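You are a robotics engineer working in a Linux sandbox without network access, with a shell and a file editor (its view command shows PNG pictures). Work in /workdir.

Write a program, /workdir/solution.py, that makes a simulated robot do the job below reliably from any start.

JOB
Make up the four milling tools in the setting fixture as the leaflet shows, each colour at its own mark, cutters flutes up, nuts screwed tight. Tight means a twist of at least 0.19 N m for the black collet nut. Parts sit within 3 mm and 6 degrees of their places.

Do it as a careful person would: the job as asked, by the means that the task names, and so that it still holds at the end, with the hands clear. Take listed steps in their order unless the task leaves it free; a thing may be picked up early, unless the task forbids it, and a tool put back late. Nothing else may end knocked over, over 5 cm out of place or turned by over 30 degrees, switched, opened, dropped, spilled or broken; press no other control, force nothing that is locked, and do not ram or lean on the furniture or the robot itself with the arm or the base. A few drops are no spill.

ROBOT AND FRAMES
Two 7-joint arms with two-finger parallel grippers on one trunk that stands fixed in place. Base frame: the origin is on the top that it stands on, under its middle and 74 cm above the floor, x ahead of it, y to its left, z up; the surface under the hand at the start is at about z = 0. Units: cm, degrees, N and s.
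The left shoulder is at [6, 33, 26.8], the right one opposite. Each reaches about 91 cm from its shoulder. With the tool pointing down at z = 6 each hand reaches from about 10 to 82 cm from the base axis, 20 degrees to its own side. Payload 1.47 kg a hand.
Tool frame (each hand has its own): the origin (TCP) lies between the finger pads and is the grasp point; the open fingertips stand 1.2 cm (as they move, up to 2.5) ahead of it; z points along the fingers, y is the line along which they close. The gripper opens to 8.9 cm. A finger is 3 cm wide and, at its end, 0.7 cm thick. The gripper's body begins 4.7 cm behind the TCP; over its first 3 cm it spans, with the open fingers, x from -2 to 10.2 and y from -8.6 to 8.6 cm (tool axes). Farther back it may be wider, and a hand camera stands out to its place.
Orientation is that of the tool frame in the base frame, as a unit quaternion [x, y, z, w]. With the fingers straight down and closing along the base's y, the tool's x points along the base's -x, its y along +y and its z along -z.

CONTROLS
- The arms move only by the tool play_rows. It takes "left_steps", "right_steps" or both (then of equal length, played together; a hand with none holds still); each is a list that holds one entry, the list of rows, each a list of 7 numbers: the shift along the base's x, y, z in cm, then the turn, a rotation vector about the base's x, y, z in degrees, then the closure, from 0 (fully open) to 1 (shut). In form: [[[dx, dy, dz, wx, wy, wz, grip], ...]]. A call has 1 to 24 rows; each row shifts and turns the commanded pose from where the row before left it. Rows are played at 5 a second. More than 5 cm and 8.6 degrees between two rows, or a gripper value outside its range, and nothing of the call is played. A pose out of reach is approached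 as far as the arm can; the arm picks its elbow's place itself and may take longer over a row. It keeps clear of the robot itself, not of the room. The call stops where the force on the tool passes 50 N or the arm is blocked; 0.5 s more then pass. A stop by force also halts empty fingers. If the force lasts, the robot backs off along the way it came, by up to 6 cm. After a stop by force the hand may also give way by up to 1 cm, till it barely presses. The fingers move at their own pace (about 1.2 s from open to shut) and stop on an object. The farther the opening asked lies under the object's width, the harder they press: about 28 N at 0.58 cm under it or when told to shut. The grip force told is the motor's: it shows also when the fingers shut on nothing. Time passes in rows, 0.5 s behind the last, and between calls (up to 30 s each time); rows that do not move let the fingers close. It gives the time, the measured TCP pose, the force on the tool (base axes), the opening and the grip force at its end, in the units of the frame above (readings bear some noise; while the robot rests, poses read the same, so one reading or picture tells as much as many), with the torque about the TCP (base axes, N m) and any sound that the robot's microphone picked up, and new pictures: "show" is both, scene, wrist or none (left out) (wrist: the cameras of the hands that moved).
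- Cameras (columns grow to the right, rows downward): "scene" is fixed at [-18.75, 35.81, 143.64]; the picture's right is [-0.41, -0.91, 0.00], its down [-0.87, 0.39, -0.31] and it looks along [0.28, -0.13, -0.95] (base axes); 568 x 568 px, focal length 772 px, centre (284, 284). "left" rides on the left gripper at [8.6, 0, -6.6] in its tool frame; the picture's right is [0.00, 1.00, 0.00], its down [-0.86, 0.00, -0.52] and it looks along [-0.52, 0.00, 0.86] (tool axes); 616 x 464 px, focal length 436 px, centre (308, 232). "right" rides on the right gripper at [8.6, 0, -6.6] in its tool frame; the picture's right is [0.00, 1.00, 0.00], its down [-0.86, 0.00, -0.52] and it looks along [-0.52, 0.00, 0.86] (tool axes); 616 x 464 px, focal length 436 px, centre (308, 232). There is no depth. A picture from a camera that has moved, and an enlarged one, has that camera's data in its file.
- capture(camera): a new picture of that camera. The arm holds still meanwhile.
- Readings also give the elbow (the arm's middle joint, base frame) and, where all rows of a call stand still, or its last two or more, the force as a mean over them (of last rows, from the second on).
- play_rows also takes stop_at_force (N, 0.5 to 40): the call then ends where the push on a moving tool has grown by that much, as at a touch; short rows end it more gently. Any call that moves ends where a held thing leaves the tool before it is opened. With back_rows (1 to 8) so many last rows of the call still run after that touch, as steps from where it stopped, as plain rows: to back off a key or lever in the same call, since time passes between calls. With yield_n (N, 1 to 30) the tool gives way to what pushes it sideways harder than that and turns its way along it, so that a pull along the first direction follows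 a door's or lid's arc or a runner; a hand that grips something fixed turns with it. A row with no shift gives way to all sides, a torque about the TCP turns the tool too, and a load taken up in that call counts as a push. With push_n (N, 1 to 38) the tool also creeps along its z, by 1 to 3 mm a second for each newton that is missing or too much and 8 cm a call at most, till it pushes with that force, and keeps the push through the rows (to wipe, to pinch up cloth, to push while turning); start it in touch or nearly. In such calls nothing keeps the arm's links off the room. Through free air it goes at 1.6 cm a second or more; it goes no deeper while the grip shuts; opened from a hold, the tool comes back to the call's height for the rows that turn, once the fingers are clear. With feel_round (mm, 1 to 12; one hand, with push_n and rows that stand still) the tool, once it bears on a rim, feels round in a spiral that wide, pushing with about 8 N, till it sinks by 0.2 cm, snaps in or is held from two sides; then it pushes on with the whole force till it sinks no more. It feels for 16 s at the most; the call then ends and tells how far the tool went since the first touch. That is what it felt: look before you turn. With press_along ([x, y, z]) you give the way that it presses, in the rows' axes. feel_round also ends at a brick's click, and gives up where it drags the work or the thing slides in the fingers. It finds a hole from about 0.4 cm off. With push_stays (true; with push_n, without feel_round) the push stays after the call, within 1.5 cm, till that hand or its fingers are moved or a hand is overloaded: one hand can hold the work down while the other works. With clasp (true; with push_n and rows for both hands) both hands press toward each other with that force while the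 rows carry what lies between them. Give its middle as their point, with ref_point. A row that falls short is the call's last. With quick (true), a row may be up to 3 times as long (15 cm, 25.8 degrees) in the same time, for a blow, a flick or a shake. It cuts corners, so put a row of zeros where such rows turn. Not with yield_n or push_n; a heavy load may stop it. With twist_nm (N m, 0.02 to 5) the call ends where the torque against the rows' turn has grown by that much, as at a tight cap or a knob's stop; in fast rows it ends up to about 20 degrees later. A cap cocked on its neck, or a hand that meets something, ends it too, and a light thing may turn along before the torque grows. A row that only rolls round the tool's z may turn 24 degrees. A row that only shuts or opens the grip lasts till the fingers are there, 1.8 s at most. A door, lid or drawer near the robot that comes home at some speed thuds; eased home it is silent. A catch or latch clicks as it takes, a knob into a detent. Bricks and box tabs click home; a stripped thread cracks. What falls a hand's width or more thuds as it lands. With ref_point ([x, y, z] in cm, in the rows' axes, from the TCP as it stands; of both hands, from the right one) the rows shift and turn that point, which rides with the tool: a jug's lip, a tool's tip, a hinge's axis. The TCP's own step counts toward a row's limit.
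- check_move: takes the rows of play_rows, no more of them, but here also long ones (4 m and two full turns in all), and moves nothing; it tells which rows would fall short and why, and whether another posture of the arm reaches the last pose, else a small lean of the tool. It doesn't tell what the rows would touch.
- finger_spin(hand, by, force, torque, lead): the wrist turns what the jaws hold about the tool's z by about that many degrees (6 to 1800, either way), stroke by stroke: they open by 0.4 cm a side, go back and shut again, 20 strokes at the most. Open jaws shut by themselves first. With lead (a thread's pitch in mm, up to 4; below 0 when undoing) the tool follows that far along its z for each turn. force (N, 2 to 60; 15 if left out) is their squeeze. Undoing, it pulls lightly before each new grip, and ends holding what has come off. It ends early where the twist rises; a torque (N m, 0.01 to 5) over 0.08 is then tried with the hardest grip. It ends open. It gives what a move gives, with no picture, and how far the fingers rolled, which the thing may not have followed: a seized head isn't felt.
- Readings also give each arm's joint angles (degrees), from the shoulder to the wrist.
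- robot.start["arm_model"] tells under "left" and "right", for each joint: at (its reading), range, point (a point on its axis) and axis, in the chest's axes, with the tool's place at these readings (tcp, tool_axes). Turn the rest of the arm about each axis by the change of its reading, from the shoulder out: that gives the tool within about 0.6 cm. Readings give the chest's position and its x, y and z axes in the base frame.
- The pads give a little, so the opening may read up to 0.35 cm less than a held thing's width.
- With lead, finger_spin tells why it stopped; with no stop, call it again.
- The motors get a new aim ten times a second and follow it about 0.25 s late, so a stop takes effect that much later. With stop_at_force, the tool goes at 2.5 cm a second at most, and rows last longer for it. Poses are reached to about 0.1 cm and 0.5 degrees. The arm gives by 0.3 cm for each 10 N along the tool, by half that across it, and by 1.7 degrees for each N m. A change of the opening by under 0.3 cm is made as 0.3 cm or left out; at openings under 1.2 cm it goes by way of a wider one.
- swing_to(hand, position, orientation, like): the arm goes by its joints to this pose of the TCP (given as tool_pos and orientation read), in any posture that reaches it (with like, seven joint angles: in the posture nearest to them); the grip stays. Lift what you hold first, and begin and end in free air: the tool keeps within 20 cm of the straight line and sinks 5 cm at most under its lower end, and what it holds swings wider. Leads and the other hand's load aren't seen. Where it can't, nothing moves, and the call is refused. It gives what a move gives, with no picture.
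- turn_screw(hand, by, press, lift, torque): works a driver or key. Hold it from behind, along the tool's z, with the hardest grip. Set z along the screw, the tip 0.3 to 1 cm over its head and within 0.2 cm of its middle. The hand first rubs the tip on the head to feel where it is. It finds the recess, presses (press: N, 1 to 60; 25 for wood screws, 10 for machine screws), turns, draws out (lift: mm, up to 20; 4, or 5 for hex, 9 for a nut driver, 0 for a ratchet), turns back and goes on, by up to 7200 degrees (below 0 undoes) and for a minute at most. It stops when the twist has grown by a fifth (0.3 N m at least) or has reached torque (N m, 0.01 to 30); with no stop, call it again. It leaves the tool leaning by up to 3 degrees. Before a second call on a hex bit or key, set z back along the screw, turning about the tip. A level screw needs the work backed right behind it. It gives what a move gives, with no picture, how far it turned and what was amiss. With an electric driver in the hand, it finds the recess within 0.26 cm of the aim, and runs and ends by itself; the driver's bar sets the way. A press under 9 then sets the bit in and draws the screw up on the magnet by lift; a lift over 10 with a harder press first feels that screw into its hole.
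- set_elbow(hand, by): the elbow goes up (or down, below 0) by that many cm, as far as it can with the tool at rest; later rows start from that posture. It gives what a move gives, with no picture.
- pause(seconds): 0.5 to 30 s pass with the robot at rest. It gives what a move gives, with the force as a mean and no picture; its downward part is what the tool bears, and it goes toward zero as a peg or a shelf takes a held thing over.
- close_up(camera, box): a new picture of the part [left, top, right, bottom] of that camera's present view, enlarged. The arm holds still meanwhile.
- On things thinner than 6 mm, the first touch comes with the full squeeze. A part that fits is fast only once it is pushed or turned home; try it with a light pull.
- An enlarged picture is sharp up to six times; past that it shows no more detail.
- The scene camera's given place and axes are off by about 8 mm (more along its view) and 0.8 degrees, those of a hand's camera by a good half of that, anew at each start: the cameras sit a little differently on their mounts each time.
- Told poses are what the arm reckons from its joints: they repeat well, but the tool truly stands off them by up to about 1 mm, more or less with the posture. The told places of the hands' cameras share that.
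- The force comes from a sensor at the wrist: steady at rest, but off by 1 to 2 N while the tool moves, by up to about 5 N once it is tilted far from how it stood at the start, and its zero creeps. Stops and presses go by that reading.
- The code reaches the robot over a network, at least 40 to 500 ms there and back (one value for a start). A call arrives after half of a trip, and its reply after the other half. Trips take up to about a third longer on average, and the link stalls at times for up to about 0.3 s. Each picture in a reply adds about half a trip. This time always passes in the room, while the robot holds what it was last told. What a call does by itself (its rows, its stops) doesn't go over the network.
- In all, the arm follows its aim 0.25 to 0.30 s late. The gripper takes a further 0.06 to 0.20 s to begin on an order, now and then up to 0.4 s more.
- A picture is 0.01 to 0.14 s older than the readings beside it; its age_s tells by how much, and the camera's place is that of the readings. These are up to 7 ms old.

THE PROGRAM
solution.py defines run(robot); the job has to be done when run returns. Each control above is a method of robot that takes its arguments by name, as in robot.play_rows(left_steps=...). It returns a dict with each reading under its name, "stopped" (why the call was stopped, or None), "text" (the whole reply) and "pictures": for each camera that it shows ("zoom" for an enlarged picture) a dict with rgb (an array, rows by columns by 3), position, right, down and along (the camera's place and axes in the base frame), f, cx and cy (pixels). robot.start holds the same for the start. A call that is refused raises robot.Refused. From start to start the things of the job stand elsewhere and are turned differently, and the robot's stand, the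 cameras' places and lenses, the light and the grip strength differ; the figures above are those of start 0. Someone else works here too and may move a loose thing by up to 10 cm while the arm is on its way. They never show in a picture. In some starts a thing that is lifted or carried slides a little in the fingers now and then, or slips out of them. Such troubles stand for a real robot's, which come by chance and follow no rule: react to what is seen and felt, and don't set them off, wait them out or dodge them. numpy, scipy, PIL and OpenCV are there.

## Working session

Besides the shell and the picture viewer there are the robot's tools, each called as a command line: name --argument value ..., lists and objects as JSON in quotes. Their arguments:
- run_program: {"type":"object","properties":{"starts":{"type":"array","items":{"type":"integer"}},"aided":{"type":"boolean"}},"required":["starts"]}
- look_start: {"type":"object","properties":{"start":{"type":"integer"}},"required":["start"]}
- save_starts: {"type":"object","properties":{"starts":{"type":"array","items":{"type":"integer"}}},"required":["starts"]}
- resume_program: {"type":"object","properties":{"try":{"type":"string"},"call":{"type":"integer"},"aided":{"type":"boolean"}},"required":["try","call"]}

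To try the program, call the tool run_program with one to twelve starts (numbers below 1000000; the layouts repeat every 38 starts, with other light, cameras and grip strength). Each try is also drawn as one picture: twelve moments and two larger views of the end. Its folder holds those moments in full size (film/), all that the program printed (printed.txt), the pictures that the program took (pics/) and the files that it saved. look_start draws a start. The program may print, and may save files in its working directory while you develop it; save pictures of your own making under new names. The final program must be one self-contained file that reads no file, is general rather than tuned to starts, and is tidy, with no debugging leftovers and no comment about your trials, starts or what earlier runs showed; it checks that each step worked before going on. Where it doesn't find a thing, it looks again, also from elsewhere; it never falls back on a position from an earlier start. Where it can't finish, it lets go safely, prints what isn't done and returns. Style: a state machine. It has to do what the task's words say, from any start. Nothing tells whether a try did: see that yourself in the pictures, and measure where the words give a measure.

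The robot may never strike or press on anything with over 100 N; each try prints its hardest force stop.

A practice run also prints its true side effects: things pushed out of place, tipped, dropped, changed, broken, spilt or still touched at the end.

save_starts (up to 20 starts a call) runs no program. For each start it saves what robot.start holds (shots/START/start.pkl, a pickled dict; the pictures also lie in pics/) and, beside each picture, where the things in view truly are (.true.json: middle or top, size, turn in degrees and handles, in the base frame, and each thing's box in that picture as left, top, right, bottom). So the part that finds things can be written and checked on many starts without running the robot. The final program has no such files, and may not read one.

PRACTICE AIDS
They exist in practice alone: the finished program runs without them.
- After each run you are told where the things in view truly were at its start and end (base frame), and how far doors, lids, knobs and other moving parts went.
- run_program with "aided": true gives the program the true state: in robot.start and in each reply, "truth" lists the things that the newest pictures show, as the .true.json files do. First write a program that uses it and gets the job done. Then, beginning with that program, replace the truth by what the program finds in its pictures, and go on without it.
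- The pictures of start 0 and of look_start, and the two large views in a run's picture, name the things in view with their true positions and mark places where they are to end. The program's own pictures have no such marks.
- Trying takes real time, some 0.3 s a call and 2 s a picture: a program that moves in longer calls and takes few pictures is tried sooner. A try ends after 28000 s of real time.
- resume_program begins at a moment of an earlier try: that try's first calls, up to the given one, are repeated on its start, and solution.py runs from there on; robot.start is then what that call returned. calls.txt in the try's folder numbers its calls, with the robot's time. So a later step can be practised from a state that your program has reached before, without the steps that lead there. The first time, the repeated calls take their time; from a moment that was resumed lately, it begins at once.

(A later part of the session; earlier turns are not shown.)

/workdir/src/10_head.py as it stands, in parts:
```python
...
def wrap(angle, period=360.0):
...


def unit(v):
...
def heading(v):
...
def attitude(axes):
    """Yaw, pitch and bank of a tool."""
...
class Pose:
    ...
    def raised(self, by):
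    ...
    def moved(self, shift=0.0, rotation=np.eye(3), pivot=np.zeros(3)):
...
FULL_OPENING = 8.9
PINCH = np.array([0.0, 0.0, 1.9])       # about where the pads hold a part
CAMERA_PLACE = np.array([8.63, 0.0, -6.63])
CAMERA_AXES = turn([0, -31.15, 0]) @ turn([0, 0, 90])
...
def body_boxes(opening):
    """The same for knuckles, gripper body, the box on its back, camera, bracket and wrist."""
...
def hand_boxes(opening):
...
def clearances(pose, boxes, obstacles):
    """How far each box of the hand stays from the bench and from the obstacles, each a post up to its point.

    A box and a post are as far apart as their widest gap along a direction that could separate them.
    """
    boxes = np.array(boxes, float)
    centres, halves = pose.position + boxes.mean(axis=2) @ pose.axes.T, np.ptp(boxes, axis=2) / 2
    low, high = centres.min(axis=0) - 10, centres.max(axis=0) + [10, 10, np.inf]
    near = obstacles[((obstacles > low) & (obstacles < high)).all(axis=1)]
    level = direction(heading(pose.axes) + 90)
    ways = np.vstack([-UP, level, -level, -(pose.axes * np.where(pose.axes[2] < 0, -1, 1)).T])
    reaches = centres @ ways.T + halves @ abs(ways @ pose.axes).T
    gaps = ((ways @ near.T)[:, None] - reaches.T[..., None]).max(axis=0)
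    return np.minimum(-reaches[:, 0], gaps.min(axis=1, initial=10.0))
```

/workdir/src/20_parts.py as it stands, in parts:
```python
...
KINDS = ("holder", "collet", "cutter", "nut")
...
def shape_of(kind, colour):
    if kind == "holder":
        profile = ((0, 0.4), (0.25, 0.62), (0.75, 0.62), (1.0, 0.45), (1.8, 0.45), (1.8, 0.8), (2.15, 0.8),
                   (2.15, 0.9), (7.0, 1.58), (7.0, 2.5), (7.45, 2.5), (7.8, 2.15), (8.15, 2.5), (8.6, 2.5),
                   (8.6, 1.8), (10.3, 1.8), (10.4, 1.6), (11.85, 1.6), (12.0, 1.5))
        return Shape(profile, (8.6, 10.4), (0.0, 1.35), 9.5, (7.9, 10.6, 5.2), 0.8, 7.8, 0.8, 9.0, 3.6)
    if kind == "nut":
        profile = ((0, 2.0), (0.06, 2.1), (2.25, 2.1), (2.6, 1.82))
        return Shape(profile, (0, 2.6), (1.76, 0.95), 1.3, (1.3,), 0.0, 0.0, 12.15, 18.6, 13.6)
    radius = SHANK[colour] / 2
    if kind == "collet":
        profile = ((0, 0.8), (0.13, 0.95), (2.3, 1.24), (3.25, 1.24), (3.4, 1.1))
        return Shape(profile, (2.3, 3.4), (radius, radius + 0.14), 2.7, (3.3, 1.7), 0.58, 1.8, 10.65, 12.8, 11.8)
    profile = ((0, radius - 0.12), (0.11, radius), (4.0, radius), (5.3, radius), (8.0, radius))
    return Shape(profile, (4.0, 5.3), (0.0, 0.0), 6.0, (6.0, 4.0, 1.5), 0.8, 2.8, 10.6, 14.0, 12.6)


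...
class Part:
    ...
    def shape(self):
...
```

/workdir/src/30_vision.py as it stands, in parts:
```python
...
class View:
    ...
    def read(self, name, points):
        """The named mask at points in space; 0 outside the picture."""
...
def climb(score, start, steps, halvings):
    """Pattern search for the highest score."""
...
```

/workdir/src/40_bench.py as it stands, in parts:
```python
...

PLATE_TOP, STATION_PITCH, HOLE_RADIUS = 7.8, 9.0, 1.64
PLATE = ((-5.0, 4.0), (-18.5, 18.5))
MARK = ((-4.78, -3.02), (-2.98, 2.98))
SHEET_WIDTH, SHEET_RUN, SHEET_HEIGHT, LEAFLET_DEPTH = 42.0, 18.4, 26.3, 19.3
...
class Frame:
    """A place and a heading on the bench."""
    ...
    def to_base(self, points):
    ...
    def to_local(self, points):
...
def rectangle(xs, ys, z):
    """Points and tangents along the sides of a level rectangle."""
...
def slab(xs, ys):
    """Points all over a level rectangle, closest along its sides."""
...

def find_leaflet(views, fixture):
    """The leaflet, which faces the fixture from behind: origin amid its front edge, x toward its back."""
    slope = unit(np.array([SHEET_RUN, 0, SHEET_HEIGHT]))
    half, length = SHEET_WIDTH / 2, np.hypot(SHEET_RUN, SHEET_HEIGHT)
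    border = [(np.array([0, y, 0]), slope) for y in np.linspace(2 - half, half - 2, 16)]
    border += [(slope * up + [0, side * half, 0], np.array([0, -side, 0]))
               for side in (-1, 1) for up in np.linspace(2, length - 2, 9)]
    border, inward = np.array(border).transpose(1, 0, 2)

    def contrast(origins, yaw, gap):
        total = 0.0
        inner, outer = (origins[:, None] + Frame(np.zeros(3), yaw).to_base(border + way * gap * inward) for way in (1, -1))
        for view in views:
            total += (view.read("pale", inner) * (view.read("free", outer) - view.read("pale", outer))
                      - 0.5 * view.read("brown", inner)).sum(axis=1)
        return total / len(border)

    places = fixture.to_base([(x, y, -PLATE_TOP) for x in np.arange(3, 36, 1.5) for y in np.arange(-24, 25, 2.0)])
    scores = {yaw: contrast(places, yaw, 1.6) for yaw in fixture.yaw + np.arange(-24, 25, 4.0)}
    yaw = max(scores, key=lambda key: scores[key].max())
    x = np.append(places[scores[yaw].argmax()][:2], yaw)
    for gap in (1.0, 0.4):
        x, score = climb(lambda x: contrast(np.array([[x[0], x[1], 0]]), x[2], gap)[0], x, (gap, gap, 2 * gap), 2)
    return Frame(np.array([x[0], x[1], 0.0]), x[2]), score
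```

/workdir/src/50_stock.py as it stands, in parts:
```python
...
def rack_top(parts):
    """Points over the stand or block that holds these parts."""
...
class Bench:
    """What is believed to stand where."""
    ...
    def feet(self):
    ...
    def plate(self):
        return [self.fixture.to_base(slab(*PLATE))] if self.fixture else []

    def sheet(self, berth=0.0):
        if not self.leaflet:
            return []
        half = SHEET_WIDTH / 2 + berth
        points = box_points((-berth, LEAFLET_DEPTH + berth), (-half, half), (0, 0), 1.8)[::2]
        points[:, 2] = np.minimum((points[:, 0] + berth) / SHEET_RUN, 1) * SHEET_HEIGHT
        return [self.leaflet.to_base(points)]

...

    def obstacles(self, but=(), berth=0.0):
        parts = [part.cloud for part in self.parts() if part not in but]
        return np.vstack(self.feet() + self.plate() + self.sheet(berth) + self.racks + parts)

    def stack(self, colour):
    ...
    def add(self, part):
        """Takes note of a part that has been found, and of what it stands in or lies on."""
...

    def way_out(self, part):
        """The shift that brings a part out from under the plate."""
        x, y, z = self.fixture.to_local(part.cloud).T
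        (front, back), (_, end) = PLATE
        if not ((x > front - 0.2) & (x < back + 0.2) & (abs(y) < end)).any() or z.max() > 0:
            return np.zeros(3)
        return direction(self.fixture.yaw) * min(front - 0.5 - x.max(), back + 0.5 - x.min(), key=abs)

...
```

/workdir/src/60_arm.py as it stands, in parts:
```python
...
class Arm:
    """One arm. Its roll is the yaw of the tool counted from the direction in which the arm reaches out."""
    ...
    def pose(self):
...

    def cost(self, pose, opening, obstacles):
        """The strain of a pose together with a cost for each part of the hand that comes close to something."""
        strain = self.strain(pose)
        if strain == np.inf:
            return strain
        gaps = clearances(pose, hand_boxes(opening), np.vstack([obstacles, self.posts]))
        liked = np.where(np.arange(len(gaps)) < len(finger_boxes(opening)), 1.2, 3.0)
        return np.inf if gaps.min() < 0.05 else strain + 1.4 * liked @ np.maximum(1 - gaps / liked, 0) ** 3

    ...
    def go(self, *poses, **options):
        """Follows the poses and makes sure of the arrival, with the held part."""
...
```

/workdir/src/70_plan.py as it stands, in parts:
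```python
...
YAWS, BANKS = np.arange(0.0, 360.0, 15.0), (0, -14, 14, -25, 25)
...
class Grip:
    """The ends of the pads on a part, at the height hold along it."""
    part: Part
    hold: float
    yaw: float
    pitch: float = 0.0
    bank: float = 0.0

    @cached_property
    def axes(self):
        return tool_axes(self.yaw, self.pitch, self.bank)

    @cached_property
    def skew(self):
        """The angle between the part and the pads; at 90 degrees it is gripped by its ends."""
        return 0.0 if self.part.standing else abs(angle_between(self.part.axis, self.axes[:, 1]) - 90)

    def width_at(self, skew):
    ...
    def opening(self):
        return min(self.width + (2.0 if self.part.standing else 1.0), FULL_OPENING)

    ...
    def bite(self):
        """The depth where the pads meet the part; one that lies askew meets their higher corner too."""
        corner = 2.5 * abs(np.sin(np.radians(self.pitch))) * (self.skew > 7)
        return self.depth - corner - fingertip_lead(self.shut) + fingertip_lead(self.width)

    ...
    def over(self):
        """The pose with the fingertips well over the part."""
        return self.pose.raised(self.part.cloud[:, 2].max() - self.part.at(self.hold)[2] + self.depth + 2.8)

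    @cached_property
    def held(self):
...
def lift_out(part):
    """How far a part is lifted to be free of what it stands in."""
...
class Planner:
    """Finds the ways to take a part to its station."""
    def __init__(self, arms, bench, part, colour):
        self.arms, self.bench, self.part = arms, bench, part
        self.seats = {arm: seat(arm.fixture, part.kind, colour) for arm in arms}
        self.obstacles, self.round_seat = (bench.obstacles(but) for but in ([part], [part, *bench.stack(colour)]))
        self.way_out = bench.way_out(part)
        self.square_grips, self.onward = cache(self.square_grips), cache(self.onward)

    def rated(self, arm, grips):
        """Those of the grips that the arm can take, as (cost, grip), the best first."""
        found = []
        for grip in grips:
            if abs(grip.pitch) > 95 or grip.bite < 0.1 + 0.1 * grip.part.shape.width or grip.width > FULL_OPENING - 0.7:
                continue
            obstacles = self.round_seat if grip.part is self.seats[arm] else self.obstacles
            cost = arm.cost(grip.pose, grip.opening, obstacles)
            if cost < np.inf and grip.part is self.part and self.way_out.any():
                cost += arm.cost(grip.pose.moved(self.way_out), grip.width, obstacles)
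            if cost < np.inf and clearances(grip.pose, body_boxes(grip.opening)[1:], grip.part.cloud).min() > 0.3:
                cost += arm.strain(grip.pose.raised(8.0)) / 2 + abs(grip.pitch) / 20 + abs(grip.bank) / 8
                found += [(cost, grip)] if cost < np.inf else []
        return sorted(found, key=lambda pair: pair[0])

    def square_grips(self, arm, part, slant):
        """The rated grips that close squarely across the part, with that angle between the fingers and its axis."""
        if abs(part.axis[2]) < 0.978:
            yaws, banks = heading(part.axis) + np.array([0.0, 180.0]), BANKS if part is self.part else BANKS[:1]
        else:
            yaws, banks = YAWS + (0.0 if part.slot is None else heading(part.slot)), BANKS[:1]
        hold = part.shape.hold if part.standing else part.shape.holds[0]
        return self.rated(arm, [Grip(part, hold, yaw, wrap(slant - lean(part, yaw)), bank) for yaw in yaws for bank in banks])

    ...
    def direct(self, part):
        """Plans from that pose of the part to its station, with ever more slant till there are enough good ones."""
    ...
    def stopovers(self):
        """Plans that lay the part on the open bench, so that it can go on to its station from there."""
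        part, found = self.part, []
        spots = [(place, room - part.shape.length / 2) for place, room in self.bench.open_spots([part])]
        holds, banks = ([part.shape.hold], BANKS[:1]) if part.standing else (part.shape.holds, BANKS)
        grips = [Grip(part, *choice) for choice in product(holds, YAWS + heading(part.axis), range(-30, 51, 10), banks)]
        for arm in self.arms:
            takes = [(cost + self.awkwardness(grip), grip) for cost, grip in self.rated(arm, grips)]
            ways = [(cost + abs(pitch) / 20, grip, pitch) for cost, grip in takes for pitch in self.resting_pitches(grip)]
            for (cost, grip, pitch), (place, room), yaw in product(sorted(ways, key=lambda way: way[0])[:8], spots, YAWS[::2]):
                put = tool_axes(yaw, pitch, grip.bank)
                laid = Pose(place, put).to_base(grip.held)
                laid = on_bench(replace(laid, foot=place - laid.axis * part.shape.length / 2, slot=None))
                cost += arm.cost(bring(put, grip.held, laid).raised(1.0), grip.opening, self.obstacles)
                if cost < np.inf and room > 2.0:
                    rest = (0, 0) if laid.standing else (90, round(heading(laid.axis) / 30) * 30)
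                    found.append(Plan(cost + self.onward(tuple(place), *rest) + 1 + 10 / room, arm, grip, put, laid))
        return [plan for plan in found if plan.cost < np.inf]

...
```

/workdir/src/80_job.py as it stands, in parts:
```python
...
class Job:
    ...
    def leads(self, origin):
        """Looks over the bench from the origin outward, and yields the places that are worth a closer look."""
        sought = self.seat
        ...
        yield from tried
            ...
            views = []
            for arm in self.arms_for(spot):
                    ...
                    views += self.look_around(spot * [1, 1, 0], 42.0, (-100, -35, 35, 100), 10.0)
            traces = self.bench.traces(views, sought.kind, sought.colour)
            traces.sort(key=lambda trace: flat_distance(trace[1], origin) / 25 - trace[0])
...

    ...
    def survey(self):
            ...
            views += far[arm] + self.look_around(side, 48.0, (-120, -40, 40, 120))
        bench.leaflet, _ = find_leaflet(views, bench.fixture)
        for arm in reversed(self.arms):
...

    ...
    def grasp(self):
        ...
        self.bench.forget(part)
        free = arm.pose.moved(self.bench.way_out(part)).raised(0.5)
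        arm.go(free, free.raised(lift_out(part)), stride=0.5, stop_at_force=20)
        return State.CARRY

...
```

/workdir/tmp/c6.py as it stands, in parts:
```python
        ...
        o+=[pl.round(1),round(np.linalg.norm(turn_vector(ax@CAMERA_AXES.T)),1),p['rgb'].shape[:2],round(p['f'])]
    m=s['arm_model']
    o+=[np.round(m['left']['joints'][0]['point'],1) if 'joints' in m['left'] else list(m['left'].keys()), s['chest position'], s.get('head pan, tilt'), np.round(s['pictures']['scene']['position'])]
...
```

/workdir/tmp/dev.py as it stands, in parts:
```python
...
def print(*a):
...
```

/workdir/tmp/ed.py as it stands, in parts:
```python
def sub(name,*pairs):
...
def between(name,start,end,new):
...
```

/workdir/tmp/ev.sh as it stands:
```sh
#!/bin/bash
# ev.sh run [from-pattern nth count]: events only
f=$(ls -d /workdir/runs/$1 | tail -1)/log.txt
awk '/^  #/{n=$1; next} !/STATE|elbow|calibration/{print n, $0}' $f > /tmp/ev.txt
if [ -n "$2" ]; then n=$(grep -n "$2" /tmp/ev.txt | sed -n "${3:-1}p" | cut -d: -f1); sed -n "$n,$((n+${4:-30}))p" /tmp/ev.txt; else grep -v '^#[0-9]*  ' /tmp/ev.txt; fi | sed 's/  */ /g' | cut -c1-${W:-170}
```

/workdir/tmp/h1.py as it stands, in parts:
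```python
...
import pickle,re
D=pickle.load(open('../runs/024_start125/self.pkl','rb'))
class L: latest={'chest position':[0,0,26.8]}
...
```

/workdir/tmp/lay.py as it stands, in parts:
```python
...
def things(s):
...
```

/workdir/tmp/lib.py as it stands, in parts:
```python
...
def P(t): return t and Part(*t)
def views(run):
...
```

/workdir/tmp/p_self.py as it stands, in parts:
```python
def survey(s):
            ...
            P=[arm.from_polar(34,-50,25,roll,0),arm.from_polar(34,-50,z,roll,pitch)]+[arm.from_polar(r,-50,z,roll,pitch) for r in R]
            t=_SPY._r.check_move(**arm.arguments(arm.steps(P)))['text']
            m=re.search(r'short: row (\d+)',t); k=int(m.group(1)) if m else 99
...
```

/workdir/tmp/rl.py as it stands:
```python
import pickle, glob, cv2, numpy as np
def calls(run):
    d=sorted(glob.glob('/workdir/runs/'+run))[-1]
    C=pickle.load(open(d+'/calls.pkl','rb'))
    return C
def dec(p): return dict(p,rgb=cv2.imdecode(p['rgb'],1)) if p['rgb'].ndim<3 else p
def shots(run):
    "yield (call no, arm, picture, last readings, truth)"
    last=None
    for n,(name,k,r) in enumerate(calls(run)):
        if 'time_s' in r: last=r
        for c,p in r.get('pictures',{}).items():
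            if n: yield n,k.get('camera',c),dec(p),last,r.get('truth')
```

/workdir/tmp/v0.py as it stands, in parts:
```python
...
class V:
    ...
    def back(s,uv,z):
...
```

View /workdir/tmp/m.jpg

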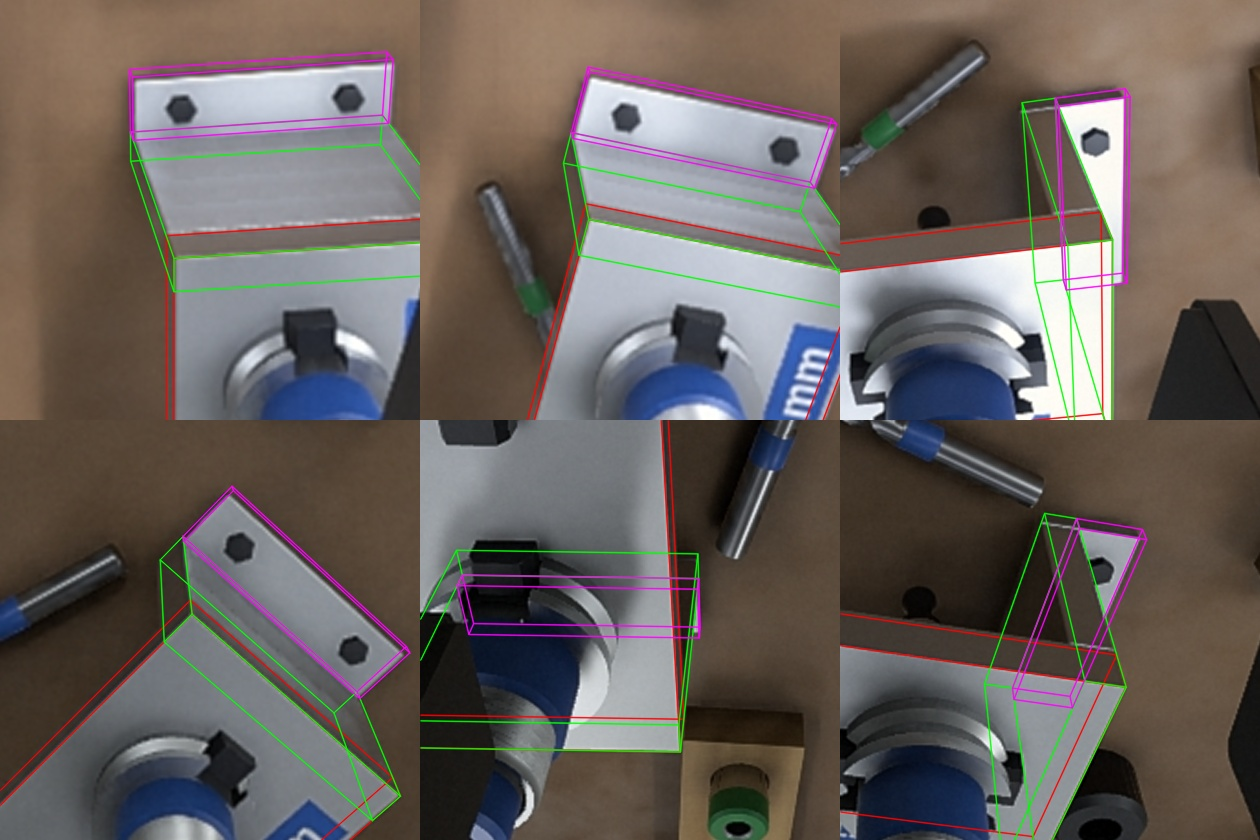

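```bash
cd /workdir/tmp; cat ed.py; cat > e1.py <<'E'
from ed import *
sub('10','''    return np.minimum(-reaches[:, 0], gaps.min(axis=1, initial=10.0))
''','''    return np.minimum(-reaches[:, 0], gaps.min(axis=1, initial=10.0))


def passing_gaps(pose, boxes, points):
    """How far each box of the hand stays from the points while it comes to the pose along its fingers."""
    boxes, local = np.array(boxes, float)[:, None], (points - pose.position) @ pose.axes
    boxes[..., 2, 0] -= RUN_IN
    local = local[(abs(local[:, :2]) < 15).all(axis=1)]
    return np.maximum(boxes[..., 0] - local, local - boxes[..., 1]).max(axis=2).min(axis=1, initial=10.0)
''','''CAMERA_PLACE =''','''RUN_IN = 8.0                            # how far the hand goes along its fingers to get under something
CAMERA_PLACE =''')
sub('20','(6.0, 4.0, 1.5)','(6.0, 7.6, 4.0, 2.0, 0.4)')
sub('40','''PLATE_TOP, STATION_PITCH, HOLE_RADIUS = 7.8, 9.0, 1.64
PLATE = ((-5.0, 4.0), (-18.5, 18.5))
''','''PLATE_TOP, PLATE_THICKNESS, STATION_PITCH, HOLE_RADIUS = 7.8, 1.2, 9.0, 1.64
PLATE = ((-5.0, 4.0), (-18.5, 18.5))
SUPPORTS = ((17.3, PLATE_TOP), (18.5, PLATE_TOP), (19.8, 1.1), (21.0, 0.6))     # y and height along a leg and its foot
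''')
between('40','def find_leaflet','\0','''def leaflet_contrast(views, origins, yaw, gap):
    """For each origin, how clearly the views show the border of the leaflet, looking that gap to either side of it."""
    slope = unit(np.array([SHEET_RUN, 0, SHEET_HEIGHT]))
    half, length = SHEET_WIDTH / 2, np.hypot(SHEET_RUN, SHEET_HEIGHT)
    border = [(np.array([0, y, 0]), slope) for y in np.linspace(2 - half, half - 2, 16)]
    border += [(slope * up + [0, side * half, 0], np.array([0, -side, 0]))
               for side in (-1, 1) for up in np.linspace(2, length - 2, 9)]
    border, inward = np.array(border).transpose(1, 0, 2)
    inner, outer = (origins[..., None, :] + Frame(np.zeros(3), yaw).to_base(border + way * gap * inward) for way in (1, -1))
    return sum((view.read("pale", inner) * (view.read("free", outer) - view.read("pale", outer))
                - 0.5 * view.read("brown", inner)).mean(axis=-1) for view in views)


def find_leaflet(views, fixture, known=None):
    """The leaflet, which faces the fixture from behind: origin amid its front edge, x toward its back.

    A known pose of it stands unless the views show it clearly elsewhere.
    """
    places = fixture.to_base([(x, y, -PLATE_TOP) for x in np.arange(3, 36, 1.5) for y in np.arange(-24, 25, 2.0)])
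    scores = {yaw: leaflet_contrast(views, places, yaw, 1.6) for yaw in fixture.yaw + np.arange(-24, 25, 4.0)}
    yaw = max(scores, key=lambda key: scores[key].max())
    x = np.append(places[scores[yaw].argmax()][:2], yaw)
    for gap in (1.0, 0.4):
        x, score = climb(lambda x: leaflet_contrast(views, x * [1, 1, 0], x[2], gap), x, (gap, gap, 2 * gap), 2)
    print(" leaflet", x.round(1), round(score, 2), known and round(leaflet_contrast(views, known.origin, known.yaw, 1.0), 2))  # DEV
    if known and score < max(leaflet_contrast(views, known.origin, known.yaw, 1.0), 0) + 0.4:
        return known
    return Frame(x * [1, 1, 0], x[2])
''')
sub('50','''    def sheet(self, berth=0.0):''','''    def supports(self):
        points = [(x, side * y, z - PLATE_TOP) for x in np.linspace(*PLATE[0], 10) for side in (-1, 1) for y, z in SUPPORTS]
        return [self.fixture.to_base(points)] if self.fixture else []

    def sheet(self, berth=0.0):''','''    def obstacles(self, but=(), berth=0.0):
        parts = [part.cloud for part in self.parts() if part not in but]
        return np.vstack(self.feet() + self.plate() + self.sheet(berth) + self.racks + parts)
''','''    def solids(self, but=(), berth=0.0):
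        """The obstacles that leave no room under them."""
        parts = [part.cloud for part in self.loose if part not in but]
        return np.vstack(self.feet() + self.supports() + self.sheet(berth) + self.racks + parts)

    def obstacles(self, but=(), berth=0.0):
        parts = [part.cloud for part in self.fitted.values() if part not in but]
        return np.vstack([self.solids(but, berth), *self.plate(), *parts])
''','''        return [self.fixture.to_base(slab(*PLATE))] if self.fixture else []
''','''        points = np.vstack([slab(*PLATE), rectangle(*PLATE, -PLATE_THICKNESS)[0]])
        return [self.fixture.to_base(points)] if self.fixture else []
''','''    def way_out(self, part):
        """The shift that brings a part out from under the plate."""''','''    def way_out(self, part, room=0.5):
        """The shift that brings a part on the bench out from under the plate, with that much room."""''',
'''(x > front - 0.2) & (x < back + 0.2)''','''(x > front - room) & (x < back + room)''',
'''min(front - 0.5 - x.max(), back + 0.5 - x.min(), key=abs)''','''min(front - room - x.max(), back + room - x.min(), key=abs)''')
sub('60','''    def cost(self, pose, opening, obstacles):
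        """The strain of a pose together with a cost for each part of the hand that comes close to something."""
        strain = self.strain(pose)
        if strain == np.inf:
            return strain
        gaps = clearances(pose, hand_boxes(opening), np.vstack([obstacles, self.posts]))
''','''    def cost(self, pose, opening, obstacles, overhangs=()):
        """The strain of a pose together with a cost for each part of the hand that comes close to something."""
        strain, boxes = self.strain(pose), hand_boxes(opening)
        if strain == np.inf:
            return strain
        gaps = clearances(pose, boxes, np.vstack([obstacles, self.posts]))
        if len(overhangs):
            gaps = np.minimum(gaps, passing_gaps(pose, boxes, overhangs) - 0.1)
''')
sub('70','''    bank: float = 0.0

''','''    bank: float = 0.0
    aslant: bool = False    # whether the hand comes along its fingers, as it has to under the plate, or else from above

''','''(2.0 if self.part.standing else 1.0)''','''(2.0 if self.part.standing and not self.aslant else 0.6 + self.width / 10)''',
'''        """The pose with the fingertips well over the part."""
''','''        """The pose with the fingertips well over the part."""
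        if self.aslant:
            return self.pose.moved(-RUN_IN * self.axes[:, 2])
''','''        self.way_out = bench.way_out(part)
''','''        self.solids, self.way_out, self.by_plate = bench.solids([part]), bench.way_out(part), bench.way_out(part, 3.5).any()
''','range(-30, 51, 10)','range(-30, 61, 10)')
between('70','    def rated','    def square_grips','''    def tightness(self, arm, grip):
        """The cost of getting the hand to the grip, and away with the part."""
        shifts = [0.0, self.way_out] if grip.part is self.part and self.way_out.any() else [0.0]
        checks = [(grip.pose, self.round_seat if grip.part is self.seats[arm] else self.obstacles)]
        if grip.aslant:
            checks = [(grip.pose, self.solids, self.obstacles), (grip.over, self.obstacles)]
        cost = 0.0
        for shift, (pose, *things) in product(shifts, checks):
            if cost < np.inf:
                cost += arm.cost(pose.moved(shift), grip.opening, *things)
        return cost

    def rated(self, arm, grips):
        """Those of the grips that the arm can take, as (cost, grip), the best first."""
        found = []
        for grip in grips:
            if abs(grip.pitch) > 95 or grip.bite < 0.1 + 0.1 * grip.part.shape.width or grip.width > FULL_OPENING - 0.7:
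                continue
            cost = self.tightness(arm, grip)
            if cost == np.inf and grip.part is self.part and self.by_plate:
                grip = replace(grip, aslant=True)
                cost = self.tightness(arm, grip)
            if cost < np.inf and clearances(grip.pose, body_boxes(grip.opening)[1:], grip.part.cloud).min() > 0.3:
                cost += arm.strain(grip.pose.raised(8.0)) / 2 + abs(grip.pitch) / 20 + abs(grip.bank) / 8
                found += [(cost, grip)] if cost < np.inf else []
        return sorted(found, key=lambda pair: pair[0])

''')
sub('70','(self.skew > 7)','(7 < self.skew < 83)')
sub('80','''        free = arm.pose.moved(self.bench.way_out(part)).raised(0.5)
        arm.go(free, free.raised(lift_out(part)), stride=0.5, stop_at_force=20)
''','''        way = arm.pose.raised(0.5), self.grip.over if self.grip.aslant else arm.pose.raised(0.5 + lift_out(part))
        arm.go(*[pose.moved(self.bench.way_out(part)) for pose in way], stride=0.5, stop_at_force=20)
''','''            traces = self.bench.traces(''','''            if views:
                self.bench.leaflet = find_leaflet(views, self.bench.fixture, self.bench.leaflet)
            traces = self.bench.traces(''')
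E
python3 e1.py; tail -25 ../src/40_bench.py | head -8
```

```text
def sub(name,*pairs):
    import glob
    f=glob.glob('/workdir/src/%s*'%name)[0]; s=open(f).read()
    for a,b in zip(pairs[::2],pairs[1::2]):
        assert s.count(a)==1,(name,s.count(a),a[:80])
        s=s.replace(a,b)
    open(f,'w').write(s)
def between(name,start,end,new):
    import glob
    f=glob.glob('/workdir/src/%s*'%name)[0]; s=open(f).read()
    assert s.count(start)==1,(start,s.count(start))
    i=s.index(start); j=s.index(end,i) if end else len(s)
    open(f,'w').write(s[:i]+new+s[j:])

def find_leaflet(views, fixture):
    """The leaflet, which faces the fixture from behind: origin amid its front edge, x toward its back."""
    slope = unit(np.array([SHEET_RUN, 0, SHEET_HEIGHT]))
    half, length = SHEET_WIDTH / 2, np.hypot(SHEET_RUN, SHEET_HEIGHT)
    border = [(np.array([0, y, 0]), slope) for y in np.linspace(2 - half, half - 2, 16)]
    border += [(slope * up + [0, side * half, 0], np.array([0, -side, 0]))
               for side in (-1, 1) for up in np.linspace(2, length - 2, 9)]Traceback (most recent call last):
  File "/workdir/tmp/e1.py", line 21, in <module>
    between('40','def find_leaflet','\0','''def leaflet_contrast(views, origins, yaw, gap):
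    ~~~~~~~^^^^^^^^^^^^^^^^^^^^^^^^^^^^^^^^^^^^^^^^^^^^^^^^^^^^^^^^^^^^^^^^^^^^^^^^^^^^^^^^
        """For each origin, how clearly the views show the border of the leaflet, looking that gap to either side of it."""
        ^^^^^^^^^^^^^^^^^^^^^^^^^^^^^^^^^^^^^^^^^^^^^^^^^^^^^^^^^^^^^^^^^^^^^^^^^^^^^^^^^^^^^^^^^^^^^^^^^^^^^^^^^^^^^^^^^^^
    ...<25 lines>...
        return Frame(x * [1, 1, 0], x[2])
        ^^^^^^^^^^^^^^^^^^^^^^^^^^^^^^^^^
    ''')
    ^^^^
  File "/workdir/tmp/ed.py", line 12, in between
    i=s.index(start); j=s.index(end,i) if end else len(s)
                        ~~~~~~~^^^^^^^
ValueError: substring not found
```

```bash
cd /workdir/tmp; python3 - <<'E'
s=open('e1.py').read()
s='from ed import *\n'+s[s.index("between('40','def find_leaflet'"):].replace("'\\0'","None")
exec(s)
import re
f='/workdir/src/80_job.py'; t=open(f).read().replace('bench.leaflet, _ = find_leaflet','bench.leaflet = find_leaflet'); open(f,'w').write(t)
E
cat > a4.py <<'E'
from lib import *
import sys
class L: latest={'chest position':[0,0,26.8]}
def bench_at(run,n):
    V=views(run); x=[y for y in V if y['n']<=n][-1]; first=[y for y in V if y['loose']][0]
    C=calls(run); ctx=[r['ctx'] for _,_,r in C[n+1:] if 'ctx' in r][0]
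    b=Bench(); b.fixture=x['fixture']; b.leaflet=x['leaflet']; b.fitted={k:P(q) for k,q in ctx['fitted'].items()}
    b.racks=[rack_top([p for p in first['loose'] if p.kind==k]) for k in KINDS[:3]]
    for q in ctx['loose']: b.add(P(q))
    arms=[Arm(L,n) for n in('left','right')]
    for a in arms: a.fixture=b.fixture
    return b,arms,ctx['kind'],ctx['colour']
f=lambda D:'%3d %s %5.1f %3.0f>%3.0f b%d h%.1f w%.1f %s'%(len(D),D[0].arm.name[0],D[0].cost,D[0].grip.pitch,attitude(D[0].put)[1],D[0].grip.bank,D[0].grip.hold,D[0].grip.width,'A'*D[0].grip.aslant) if D else '  NONE             '
def show(b,arms,p,st):
    t=time.time(); pl=Planner(arms,b,p,st); D=sorted(pl.direct(p),key=lambda q:q.cost)
    R=sorted(pl.stopovers(),key=lambda q:q.cost) if not D or D[0].cost>9 else None
    print(p.colour[0]+p.kind[:3],'%3.0f'%p.tilt,'fl %4.1f'%p.floor,'%5.1f%5.0f'%tuple(b.fixture.to_local(p.middle)[:2]),'%4.0f'%heading(p.axis),f(D),'' if R is None else '| '+f(R)+' %.0fs'%(time.time()-t),flush=True)
if __name__=='__main__':
  for run,n in (('026_start125',362),('026_start125',450),('026_start129',888),('026_start131',820),('026_start130',745)):
    b,arms,k,c=bench_at(run,n)
    for p in b.loose:
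        if p.kind==k and p.colour in (c,'black'): show(b,arms,p,c)
E
python3 a4.py
```

```text
rcut  90 fl  0.0   6.6  -32  -95   NONE              | 372 r  18.2   0>  0 b0 h6.0 w1.4  3s
gcut  90 fl  0.0   4.0  -12  124   NONE              |   NONE              2s
bcut  90 fl  0.0   6.6  -12   72   NONE              |   NONE              2s
ycut  90 fl  0.0   5.3   -5   51   NONE              |   NONE              2s
bnut   0 fl  0.0 -12.1  -12    0   NONE              |   NONE              1s
bnut  90 fl  0.0  -7.2  -18   77   NONE              |   NONE              2s
```

```bash
cd /workdir/tmp; cat > a5.py <<'E'
from a4 import *
names=['pad','fin','joi','lnk']*2+['knu','body','body2','box','cam','brk','wr1','wr2']
def why(b,arms,p,c,top=4):
    pl=Planner(arms,b,p,c); out=[]
    for ch in product(p.shape.holds,YAWS+heading(p.axis),range(-60,61,10),BANKS if not p.standing else (0,)):
        g=Grip(p,*ch,aslant=True)
        if g.bite<0.1+0.1*p.shape.width or g.width>8.2: continue
        B=hand_boxes(g.opening)
        g1=clearances(g.pose,B,pl.solids); g2=passing_gaps(g.pose,B,pl.obstacles)-.1; g3=clearances(g.over,B,pl.obstacles)
        g1[g1>0.05]=1
        out.append((min(g1.min(),g2.min(),g3.min()),g,g1,g2,g3))
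    for m,g,*gs in sorted(out,key=lambda q:-q[0])[:top]:
        print('   h%.1f y%.0f p%d b%d sk%.0f'%(g.hold,wrap(g.yaw),g.pitch,g.bank,g.skew),*['%s %.2f'%(names[q.argmin()],q.min()) for q in gs],[round(a.strain(g.pose),1) for a in arms],[round(pl.tightness(a,g),1) for a in arms])
if __name__=='__main__':
 for run,n in (('026_start125',450),('026_start129',888),('026_start131',820),('026_start130',745)):
    b,arms,k,c=bench_at(run,n)
    for p in b.loose:
        if p.kind==k and p.colour in (c,'black'): print(p,p.foot); why(b,arms,p,c)
E
python3 a5.py
```

```text
green cutter [ 35.63 -21.05   0.6 ]
   h4.0 y-146 p50 b0 sk90 joi -0.07 knu -0.56 pad 0.98 [np.float64(0.6), inf] [inf, inf]
   h2.0 y124 p10 b0 sk0 knu -0.70 knu -0.81 pad 0.53 [inf, np.float64(0.3)] [inf, inf]
   h0.4 y-86 p0 b0 sk30 body -0.52 body -0.82 pad 0.36 [np.float64(0.0), np.float64(0.2)] [inf, inf]
   h0.4 y94 p0 b0 sk30 body -0.52 body -0.82 pad 0.36 [np.float64(1.4), np.float64(0.0)] [inf, inf]
blue cutter [34.22 -1.5   0.64]
   h4.0 y162 p40 b0 sk90 pad -0.06 cam 0.03 wr2 1.10 [inf, np.float64(1.0)] [inf, inf]
   h4.0 y-18 p-20 b0 sk90 joi -0.22 body 0.12 pad 1.51 [np.float64(0.0), np.float64(0.0)] [inf, inf]
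   h4.0 y-18 p-10 b0 sk90 joi -0.24 body -0.49 pad 1.05 [np.float64(0.0), np.float64(0.0)] [inf, inf]
   h6.0 y-93 p0 b0 sk15 pad 1.00 body -0.62 pad 0.84 [np.float64(0.0), np.float64(0.9)] [inf, inf]
yellow cutter [31.32 -3.65  0.45]
   h7.6 y-129 p40 b0 sk0 pad 1.00 knu 0.03 pad 2.88 [np.float64(0.8), inf] [inf, inf]
   h7.6 y-129 p50 b0 sk0 pad 1.00 wr2 0.00 wr2 0.10 [np.float64(1.0), inf] [inf, inf]
   h7.6 y51 p-40 b0 sk0 pad 1.00 cam -0.03 cam 0.17 [np.float64(0.0), np.float64(0.0)] [inf, inf]
   h6.0 y-129 p50 b0 sk0 pad 1.00 knu -0.06 wr2 0.41 [np.float64(1.0), inf] [inf, inf]
black nut [ 16.92 -27.26  -0.  ]
   h1.3 y0 p50 b0 sk0 pad 1.00 pad 1.02 pad 3.98 [inf, inf] [inf, inf]
   h1.3 y15 p60 b0 sk0 pad 1.00 pad 1.07 pad 2.82 [np.float64(59.7), inf] [inf, inf]
   h1.3 y120 p-40 b0 sk0 pad 1.00 knu 1.23 fin 4.26 [inf, inf] [inf, inf]
   h1.3 y135 p-40 b0 sk0 pad 1.00 knu 2.11 pad 4.99 [inf, inf] [inf, inf]
black nut [ 21.51 -33.82   2.14]
   h1.3 y167 p-30 b0 sk90 pad 1.00 cam 1.06 pad 2.88 [np.float64(16.2), inf] [inf, inf]
   h1.3 y-13 p30 b0 sk90 pad 1.00 pad 1.25 pad 2.88 [np.float64(16.2), inf] [inf, inf]
   h1.3 y-13 p40 b0 sk90 pad 1.00 pad 1.56 pad 3.82 [np.float64(19.2), inf] [inf, inf]
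   h1.3 y-13 p50 b0 sk90 pad 1.00 body 1.50 pad 3.41 [np.float64(22.4), inf] [inf, inf]
```

```bash
cd /workdir/tmp; cat > a6.py <<'E'
from a5 import *
b,arms,k,c=bench_at('026_start130',745)
print([(str(p),p.foot.round(1)) for p in b.loose], b.fixture, [r.mean(axis=0) for r in b.racks])
p=[p for p in b.loose if p.standing][0]
pl=Planner(arms,b,p,c)
for a in arms:
  out=[]
  for yaw,pitch in product(YAWS,range(-60,61,10)):
    g=Grip(p,1.3,yaw,pitch); B=hand_boxes(g.opening)
    if a.strain(g.pose)<np.inf:
        q=clearances(g.pose,B,np.vstack([pl.obstacles,a.posts])); out.append((q.min(),yaw,pitch,names[q.argmin()],a.strain(g.pose),a.strain(g.pose.raised(8)),pl.tightness(a,g)))
  for o in sorted(out,reverse=True)[:8]: print(a.name,'%.2f y%d p%d %s %.1f %.1f %.1f'%o)
  for s in range(-60,61,10): print(s,len(pl.square_grips(a,p,s)),len(pl.square_grips(a,pl.seats[a],s)),end=' | ')
  print()
E
python3 a6.py; cd ..; W=170 tmp/ev.sh 026_start130 'CHAOS black' 1 22
```

```text
[('black nut', array([ 16.9, -27.3,  -0. ])), ('black nut', array([ 21.5, -33.8,   2.1]))] Fixture(origin=array([ 29.02, -15.02,   7.8 ]), yaw=np.float64(0.0686179952252513)) [array([23.68, 17.84,  7.8 ]), array([ 34.01, -49.63,   1.8 ]), array([ 44.86, -49.54,   2.8 ])]
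left -0.42 y60 p-10 box 6.8 6.7 inf
left -0.57 y195 p10 brk 4.9 4.8 inf
left -0.66 y45 p-10 box 5.1 5.0 inf
left -0.67 y180 p10 cam 5.3 5.1 inf
left -0.69 y30 p-10 box 4.8 4.7 inf
left -0.71 y225 p10 brk 4.9 4.7 inf
left -0.75 y15 p-10 box 4.8 4.7 inf
left -0.78 y210 p20 cam 2.1 2.2 inf
-60 0 2 | -50 0 5 | -40 0 10 | -30 0 12 | -20 0 20 | -10 0 22 | 0 0 21 | 10 0 20 | 20 0 20 | 30 0 15 | 40 0 11 | 50 0 5 | 60 0 2 | 
right -1.54 y75 p-50 knu 3.6 3.6 inf
right -1.67 y60 p-30 cam 0.1 0.1 inf
right -1.76 y45 p-30 cam 0.0 0.0 inf
right -1.76 y15 p-30 cam 0.0 0.0 inf
right -1.83 y15 p-40 body2 0.0 0.0 inf
right -1.87 y60 p-40 cam 0.0 0.0 inf
right -2.26 y30 p-30 cam 0.0 0.0 inf
right -2.28 y0 p-30 cam 0.0 0.0 inf
-60 0 3 | -50 0 6 | -40 0 16 | -30 0 17 | -20 0 19 | -10 0 21 | 0 0 21 | 10 0 21 | 20 0 16 | 30 0 14 | 40 0 7 | 50 0 2 | 60 0 0 | 
#674 carry: CHAOS black nut
#675 truth black collet nut [16.9, -27.2, 1.3] 58.0 0
#675 truth black collet nut [13.8, -45.9, 1.3] 82.0 0
#675 truth black collet nut [19.3, -31.9, 2.1] -13.0 90
#686 leads [ 28. -22. 25.] 3.5@15,-46,3 3.5@15,-46,3 3.1@15,-46,2 2.2@21,-32,3 2.8@14,-46,3 2.1@21,-32,3 2.1@21,-32,4 1.6@22,-30,5
#691 examine black nut [ 13.77 -45.87 1.35] 0 [0.82 0.74]
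#692 plan black nut [ 13.11 -42.26 -0. ] 0 0.0 right cost 3.1 hold 1.3 w 4.2 [-75. -30. 0.] [ 30. -30. 0.] None
#693 locate black nut 0.08 [-0.34 -2. 0. ]
#693 approach: the black nut is no longer where it was
#694 truth black collet nut [16.9, -27.2, 1.3] 58.0 0
#694 truth black collet nut [13.8, -45.9, 1.3] 82.0 0
#694 truth black collet nut [21.8, -32.5, 2.1] 167.0 90
#706 leads [ 13. -42. 1.] 2.0@22,-33,2 2.0@22,-33,2
#711 examine black nut [ 21.47 -31.97 3.01] 63 [0.54 0.15]
#717 examine black nut [ 21.81 -32.56 2.13] 90 [0.69 0.58 0.58 0.56]
#719 plan black nut [ 13.77 -45.87 0.05] 0 0.0 right cost 2.9 hold 1.3 w 4.2 [-60. -20. 0.] [ 60. -20. 0.] None
#720 locate black nut 0.83 [0.05 0.05 0. ]
#721 locate black nut 0.83 [-0.05 0.05 -0. ]
#727 firm 0.8
#730 proud 0.01 True
#732 seated black nut 0.8 [-0.01 -0.09 -0.02] 0.2
#734 plan black nut [ 21.97 -59.94 -0. ] 0 0.0 right cost 0.0 hold 1.3 w 4.2 [-60. -0. 0.] [45. -0. 0.] None
#735 locate black nut 0.83 [-0.05 0.15 0. ]
```

```bash
cd /workdir/tmp; time python3 h2.py; python3 - <<'E'
from lay import things
for s in range(38):
    N=[t['centre'][:2] for t in things(s) if t['name'].endswith('nut')]
    import numpy as np
    r=sorted((round(min(np.hypot(x-6,y-33),np.hypot(x-6,y+33)),1),x,y) for x,y in N)
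    if r and r[0][0]<14.5: print(s,len(N),[q for q in r if q[0]<14.5])
E
```

```text
28 [9, 18, 19, 20, 21, 22, 23, 24, 25, 35]
 0 bnu r 4 r12 24/-30>-71;
 1 bnu r 3 r14 -45/-30>-71;
 2 gnu r 4 r14 13/-30>-2;
 3 rnu r 7 r12 -17/-30>-16; ynu r 4 r14 -55/-30>5;
 4 gnu r 3 r14 -1/-30>-2;
 5 ynu r 3 r14 9/-30>-2; bnu r 3 r14 -48/-30>-62;
 6 gnu r 4 r14 55/-30>64; bnu r 4 r12 -14/-30>-62;
 7 rnu r 4 r16 69/-30>44; gnu r 4 r11 -0/-30>15;
 8 rnu l 10 r61 77/-10>77; ynu r 4 r13 -34/-30>5;
10 bcu l 3 r13 28/-30>33;
11 rnu r 3 r18 79/-30>104; ynu NONE gnu r 4 r13 -34/-30>14;
12 gnu r 3 r14 -7/-30>-2; bnu r 4 r12 17/-30>-71;
13 rnu NONE
14
15 bnu r 3 r15 -61/-30>-71;
16 rnu NONE gnu r 4 r12 7/-30>30;
17 ynu r 3 r12 -1/-30>-2;
26 rnu r 3 r15 -62/-30>-51; ynu r 4 r13 -7/-30>-1;
27 gnu r 3 r15 -7/-20>-17; bnu r 4 r12 -19/-30>-71;
28 rnu NONE ynu r 4 r17 -67/-30>5;
29 ynu l 4 r60 108/-20>91;
30 rnu r 3 r15 5/-20>6;
31 rnu NONE ynu r 4 r15 -4/-30>16;
32 gnu r 5 r11 -7/-30>-2;
33
34 bnu r 3 r13 27/-30>-71;
36 bnu r 3 r15 -47/-30>-71;
37 rnu l 14 r60 77/0>77; gnu r 4 r11 -5/-30>14;
0 4 [(np.float64(11.8), 17.0, -28.8)]
1 4 [(np.float64(14.3), 20.3, -33.1)]
2 4 [(np.float64(13.5), 15.2, -23.1)]
3 3 [(np.float64(12.1), 17.6, -29.5), (np.float64(14.3), 19.4, -38.0)]
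4 4 [(np.float64(14.1), 12.8, -20.7)]
5 4 [(np.float64(13.9), 18.4, -39.3), (np.float64(14.2), 11.8, -20.0)]
6 4 [(np.float64(12.1), 18.1, -33.2), (np.float64(13.8), 17.3, -25.1)]
7 3 [(np.float64(11.2), 15.7, -38.5)]
8 3 [(np.float64(13.1), 17.8, -38.7)]
9 4 [(np.float64(13.3), 14.7, -23.0)]
11 4 [(np.float64(9.9), 15.8, -31.7), (np.float64(12.8), 17.5, -38.6)]
12 4 [(np.float64(12.2), 16.7, -27.2), (np.float64(13.7), 11.3, -20.4)]
16 4 [(np.float64(11.6), 13.1, -42.2), (np.float64(12.3), 16.9, -27.2)]
17 4 [(np.float64(12.3), 16.6, -26.7)]
18 4 [(np.float64(11.6), 16.6, -37.8)]
20 4 [(np.float64(12.4), 18.4, -31.9)]
21 4 [(np.float64(13.6), 18.9, -28.8)]
22 4 [(np.float64(13.1), 13.8, -22.5), (np.float64(13.6), 19.6, -33.6)]
24 3 [(np.float64(13.9), 19.4, -29.4)]
25 4 [(np.float64(11.8), 10.0, -21.9)]
26 4 [(np.float64(13.0), 18.1, -28.2)]
27 4 [(np.float64(11.5), 17.5, -32.1)]
28 4 [(np.float64(10.0), 12.8, -25.7)]
29 4 [(np.float64(14.0), 18.2, -26.1)]
31 4 [(np.float64(12.1), 17.9, -35.2)]
32 4 [(np.float64(10.6), 12.6, -24.7)]
34 4 [(np.float64(12.7), 16.7, -26.1)]
35 4 [(np.float64(12.1), 8.2, -21.1)]
37 4 [(np.float64(11.3), 14.7, -40.2)]
real	0m55.644s
user	0m54.935s
sys	0m0.585s
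```

```bash
cd /workdir; grep -h check_move runs/02[56]*/log.txt | sed 's/#[0-9]*//; s/[-0-9.]\+/N/g' | sort | uniq -c | sort -rn | head -8 | cut -c1-260; cd tmp; python3 - <<'E'
from rl import *
C=calls('026_start130')
for j in C[0][2]['arm_model']['right']['joints'] if 'joints' in C[0][2]['arm_model']['right'] else C[0][2]['arm_model']['right'].items(): print(j)
seen=set()
import re
for run in ('026_start130','026_start125','024_start125','025_start126'):
  for n,k,r in calls(run):
    if n=='check_move' and 'text' in r and 'short' in r['text']:
        key=re.sub(r'[-0-9., ]+','',r['text'])[-60:]
        if key not in seen and len(seen)<7: seen.add(key); print(r['text'][:700],'\n')
E
ls /workdir/tmp/*.py | xargs -n1 basename | tr '\n' ' '
```

```text
   1625    check_move  every row is in reach
    189    check_move  left hand would fall short: row N, N, N, N, N, N (row N: the arm would meet the robot's body; short by N cm and N degrees; another posture of the arm reaches the last pose)
     64    check_move  left hand would fall short: row N, N, N, N, N, N, N (row N: the arm would meet the robot's body; short by N cm and N degrees; another posture of the arm reaches the last pose)
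     16    check_move  left hand would fall short: row N, N, N, N, N, N, N, N, N, N, N, N (row N: the arm would meet the robot's body; short by N cm and N degrees; another posture of the arm reaches the last po
     10    check_move  left hand would fall short: row N, N, N, N, N, N, N, N, N, N (row N: the arm would meet the robot's body; short by N cm and N degrees; another posture of the arm reaches the last pose)
      9    check_move  left hand would fall short: row N, N, N, N, N, N, N, N, N, N, N, N, N, N, N (row N: the arm would meet the robot's body; short by N cm and N degrees; another posture of the arm reaches
      9    check_move  left hand would fall short: row N, N, N, N, N, N, N, N, N (row N: the arm would meet the robot's body; short by N cm and N degrees; another posture of the arm reaches the last pose)
      9    check_move  left hand would fall short: row N, N, N, N, N, N, N, N (row N: the arm would meet the robot's body; short by N cm and N degrees; another posture of the arm reaches the last pose)
('at', [73.46, -44.31, -43.67, 130.72, -29.04, 85.15, -138.2])
('range', [[-175.0, 175.0], [-116.0, 118.0], [-175.0, 175.0], [-3.0, 181.0], [-175.0, 175.0], [-95.0, 178.0], [-175.0, 175.0]])
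('point', [[6.0, -33.0, 0.0], [6.0, -33.0, 0.0], [0.17, -52.62, 20.97], [4.42, -51.05, 23.62], [32.8, -30.73, 27.51], [32.8, -30.73, 27.51], [38.48, -25.67, 17.81]])
('axis', [[0.0, 0.0, 1.0], [-0.9586, 0.2847, 0.0], [-0.1989, -0.6697, 0.7155], [-0.5527, 0.6796, 0.4824], [0.7431, 0.6639, -0.0839], [-0.6663, 0.7457, -0.0015], [0.0015, -0.0007, -1.0]])
('slides', [False, False, False, False, False, False, False])
('tcp', [38.5, -25.68, 2.83])
('tool_axes', [[-1.0, 0.0003, -0.0015], [0.0003, 1.0, -0.0007], [0.0015, -0.0007, -1.0]])
left hand would fall short: row 9, 10 (row 9: the arm is stretched; short by 3.3 cm and 0.0 degrees; no clear posture reaches the last pose from here; it does with the tool turned by [-9.0, -11.0, 5.0] degrees about the base axes) 

left hand would fall short: row 19 (row 19: the arm is stretched; short by 1.5 cm and 11.0 degrees; another posture of the arm reaches the last pose) 

a1.py a2.py a3.py a4.py a5.py a6.py ba0.py c6.py d2.py dev.py drops.py e1.py ed.py f1.py g1.py g2.py h1.py h2.py hs.py k1.py k2.py lay.py lib.py lib0.py montage.py p_chaos.py p_drops.py p_hand.py p_self.py p_survey.py p_touch.py prof.py rl.py s1.py s2.py s3.py s4.py s5.py s6.py s7.py s8.py s9.py show.py sm.py t1.py t2.py t3.py u.py v0.py 
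```

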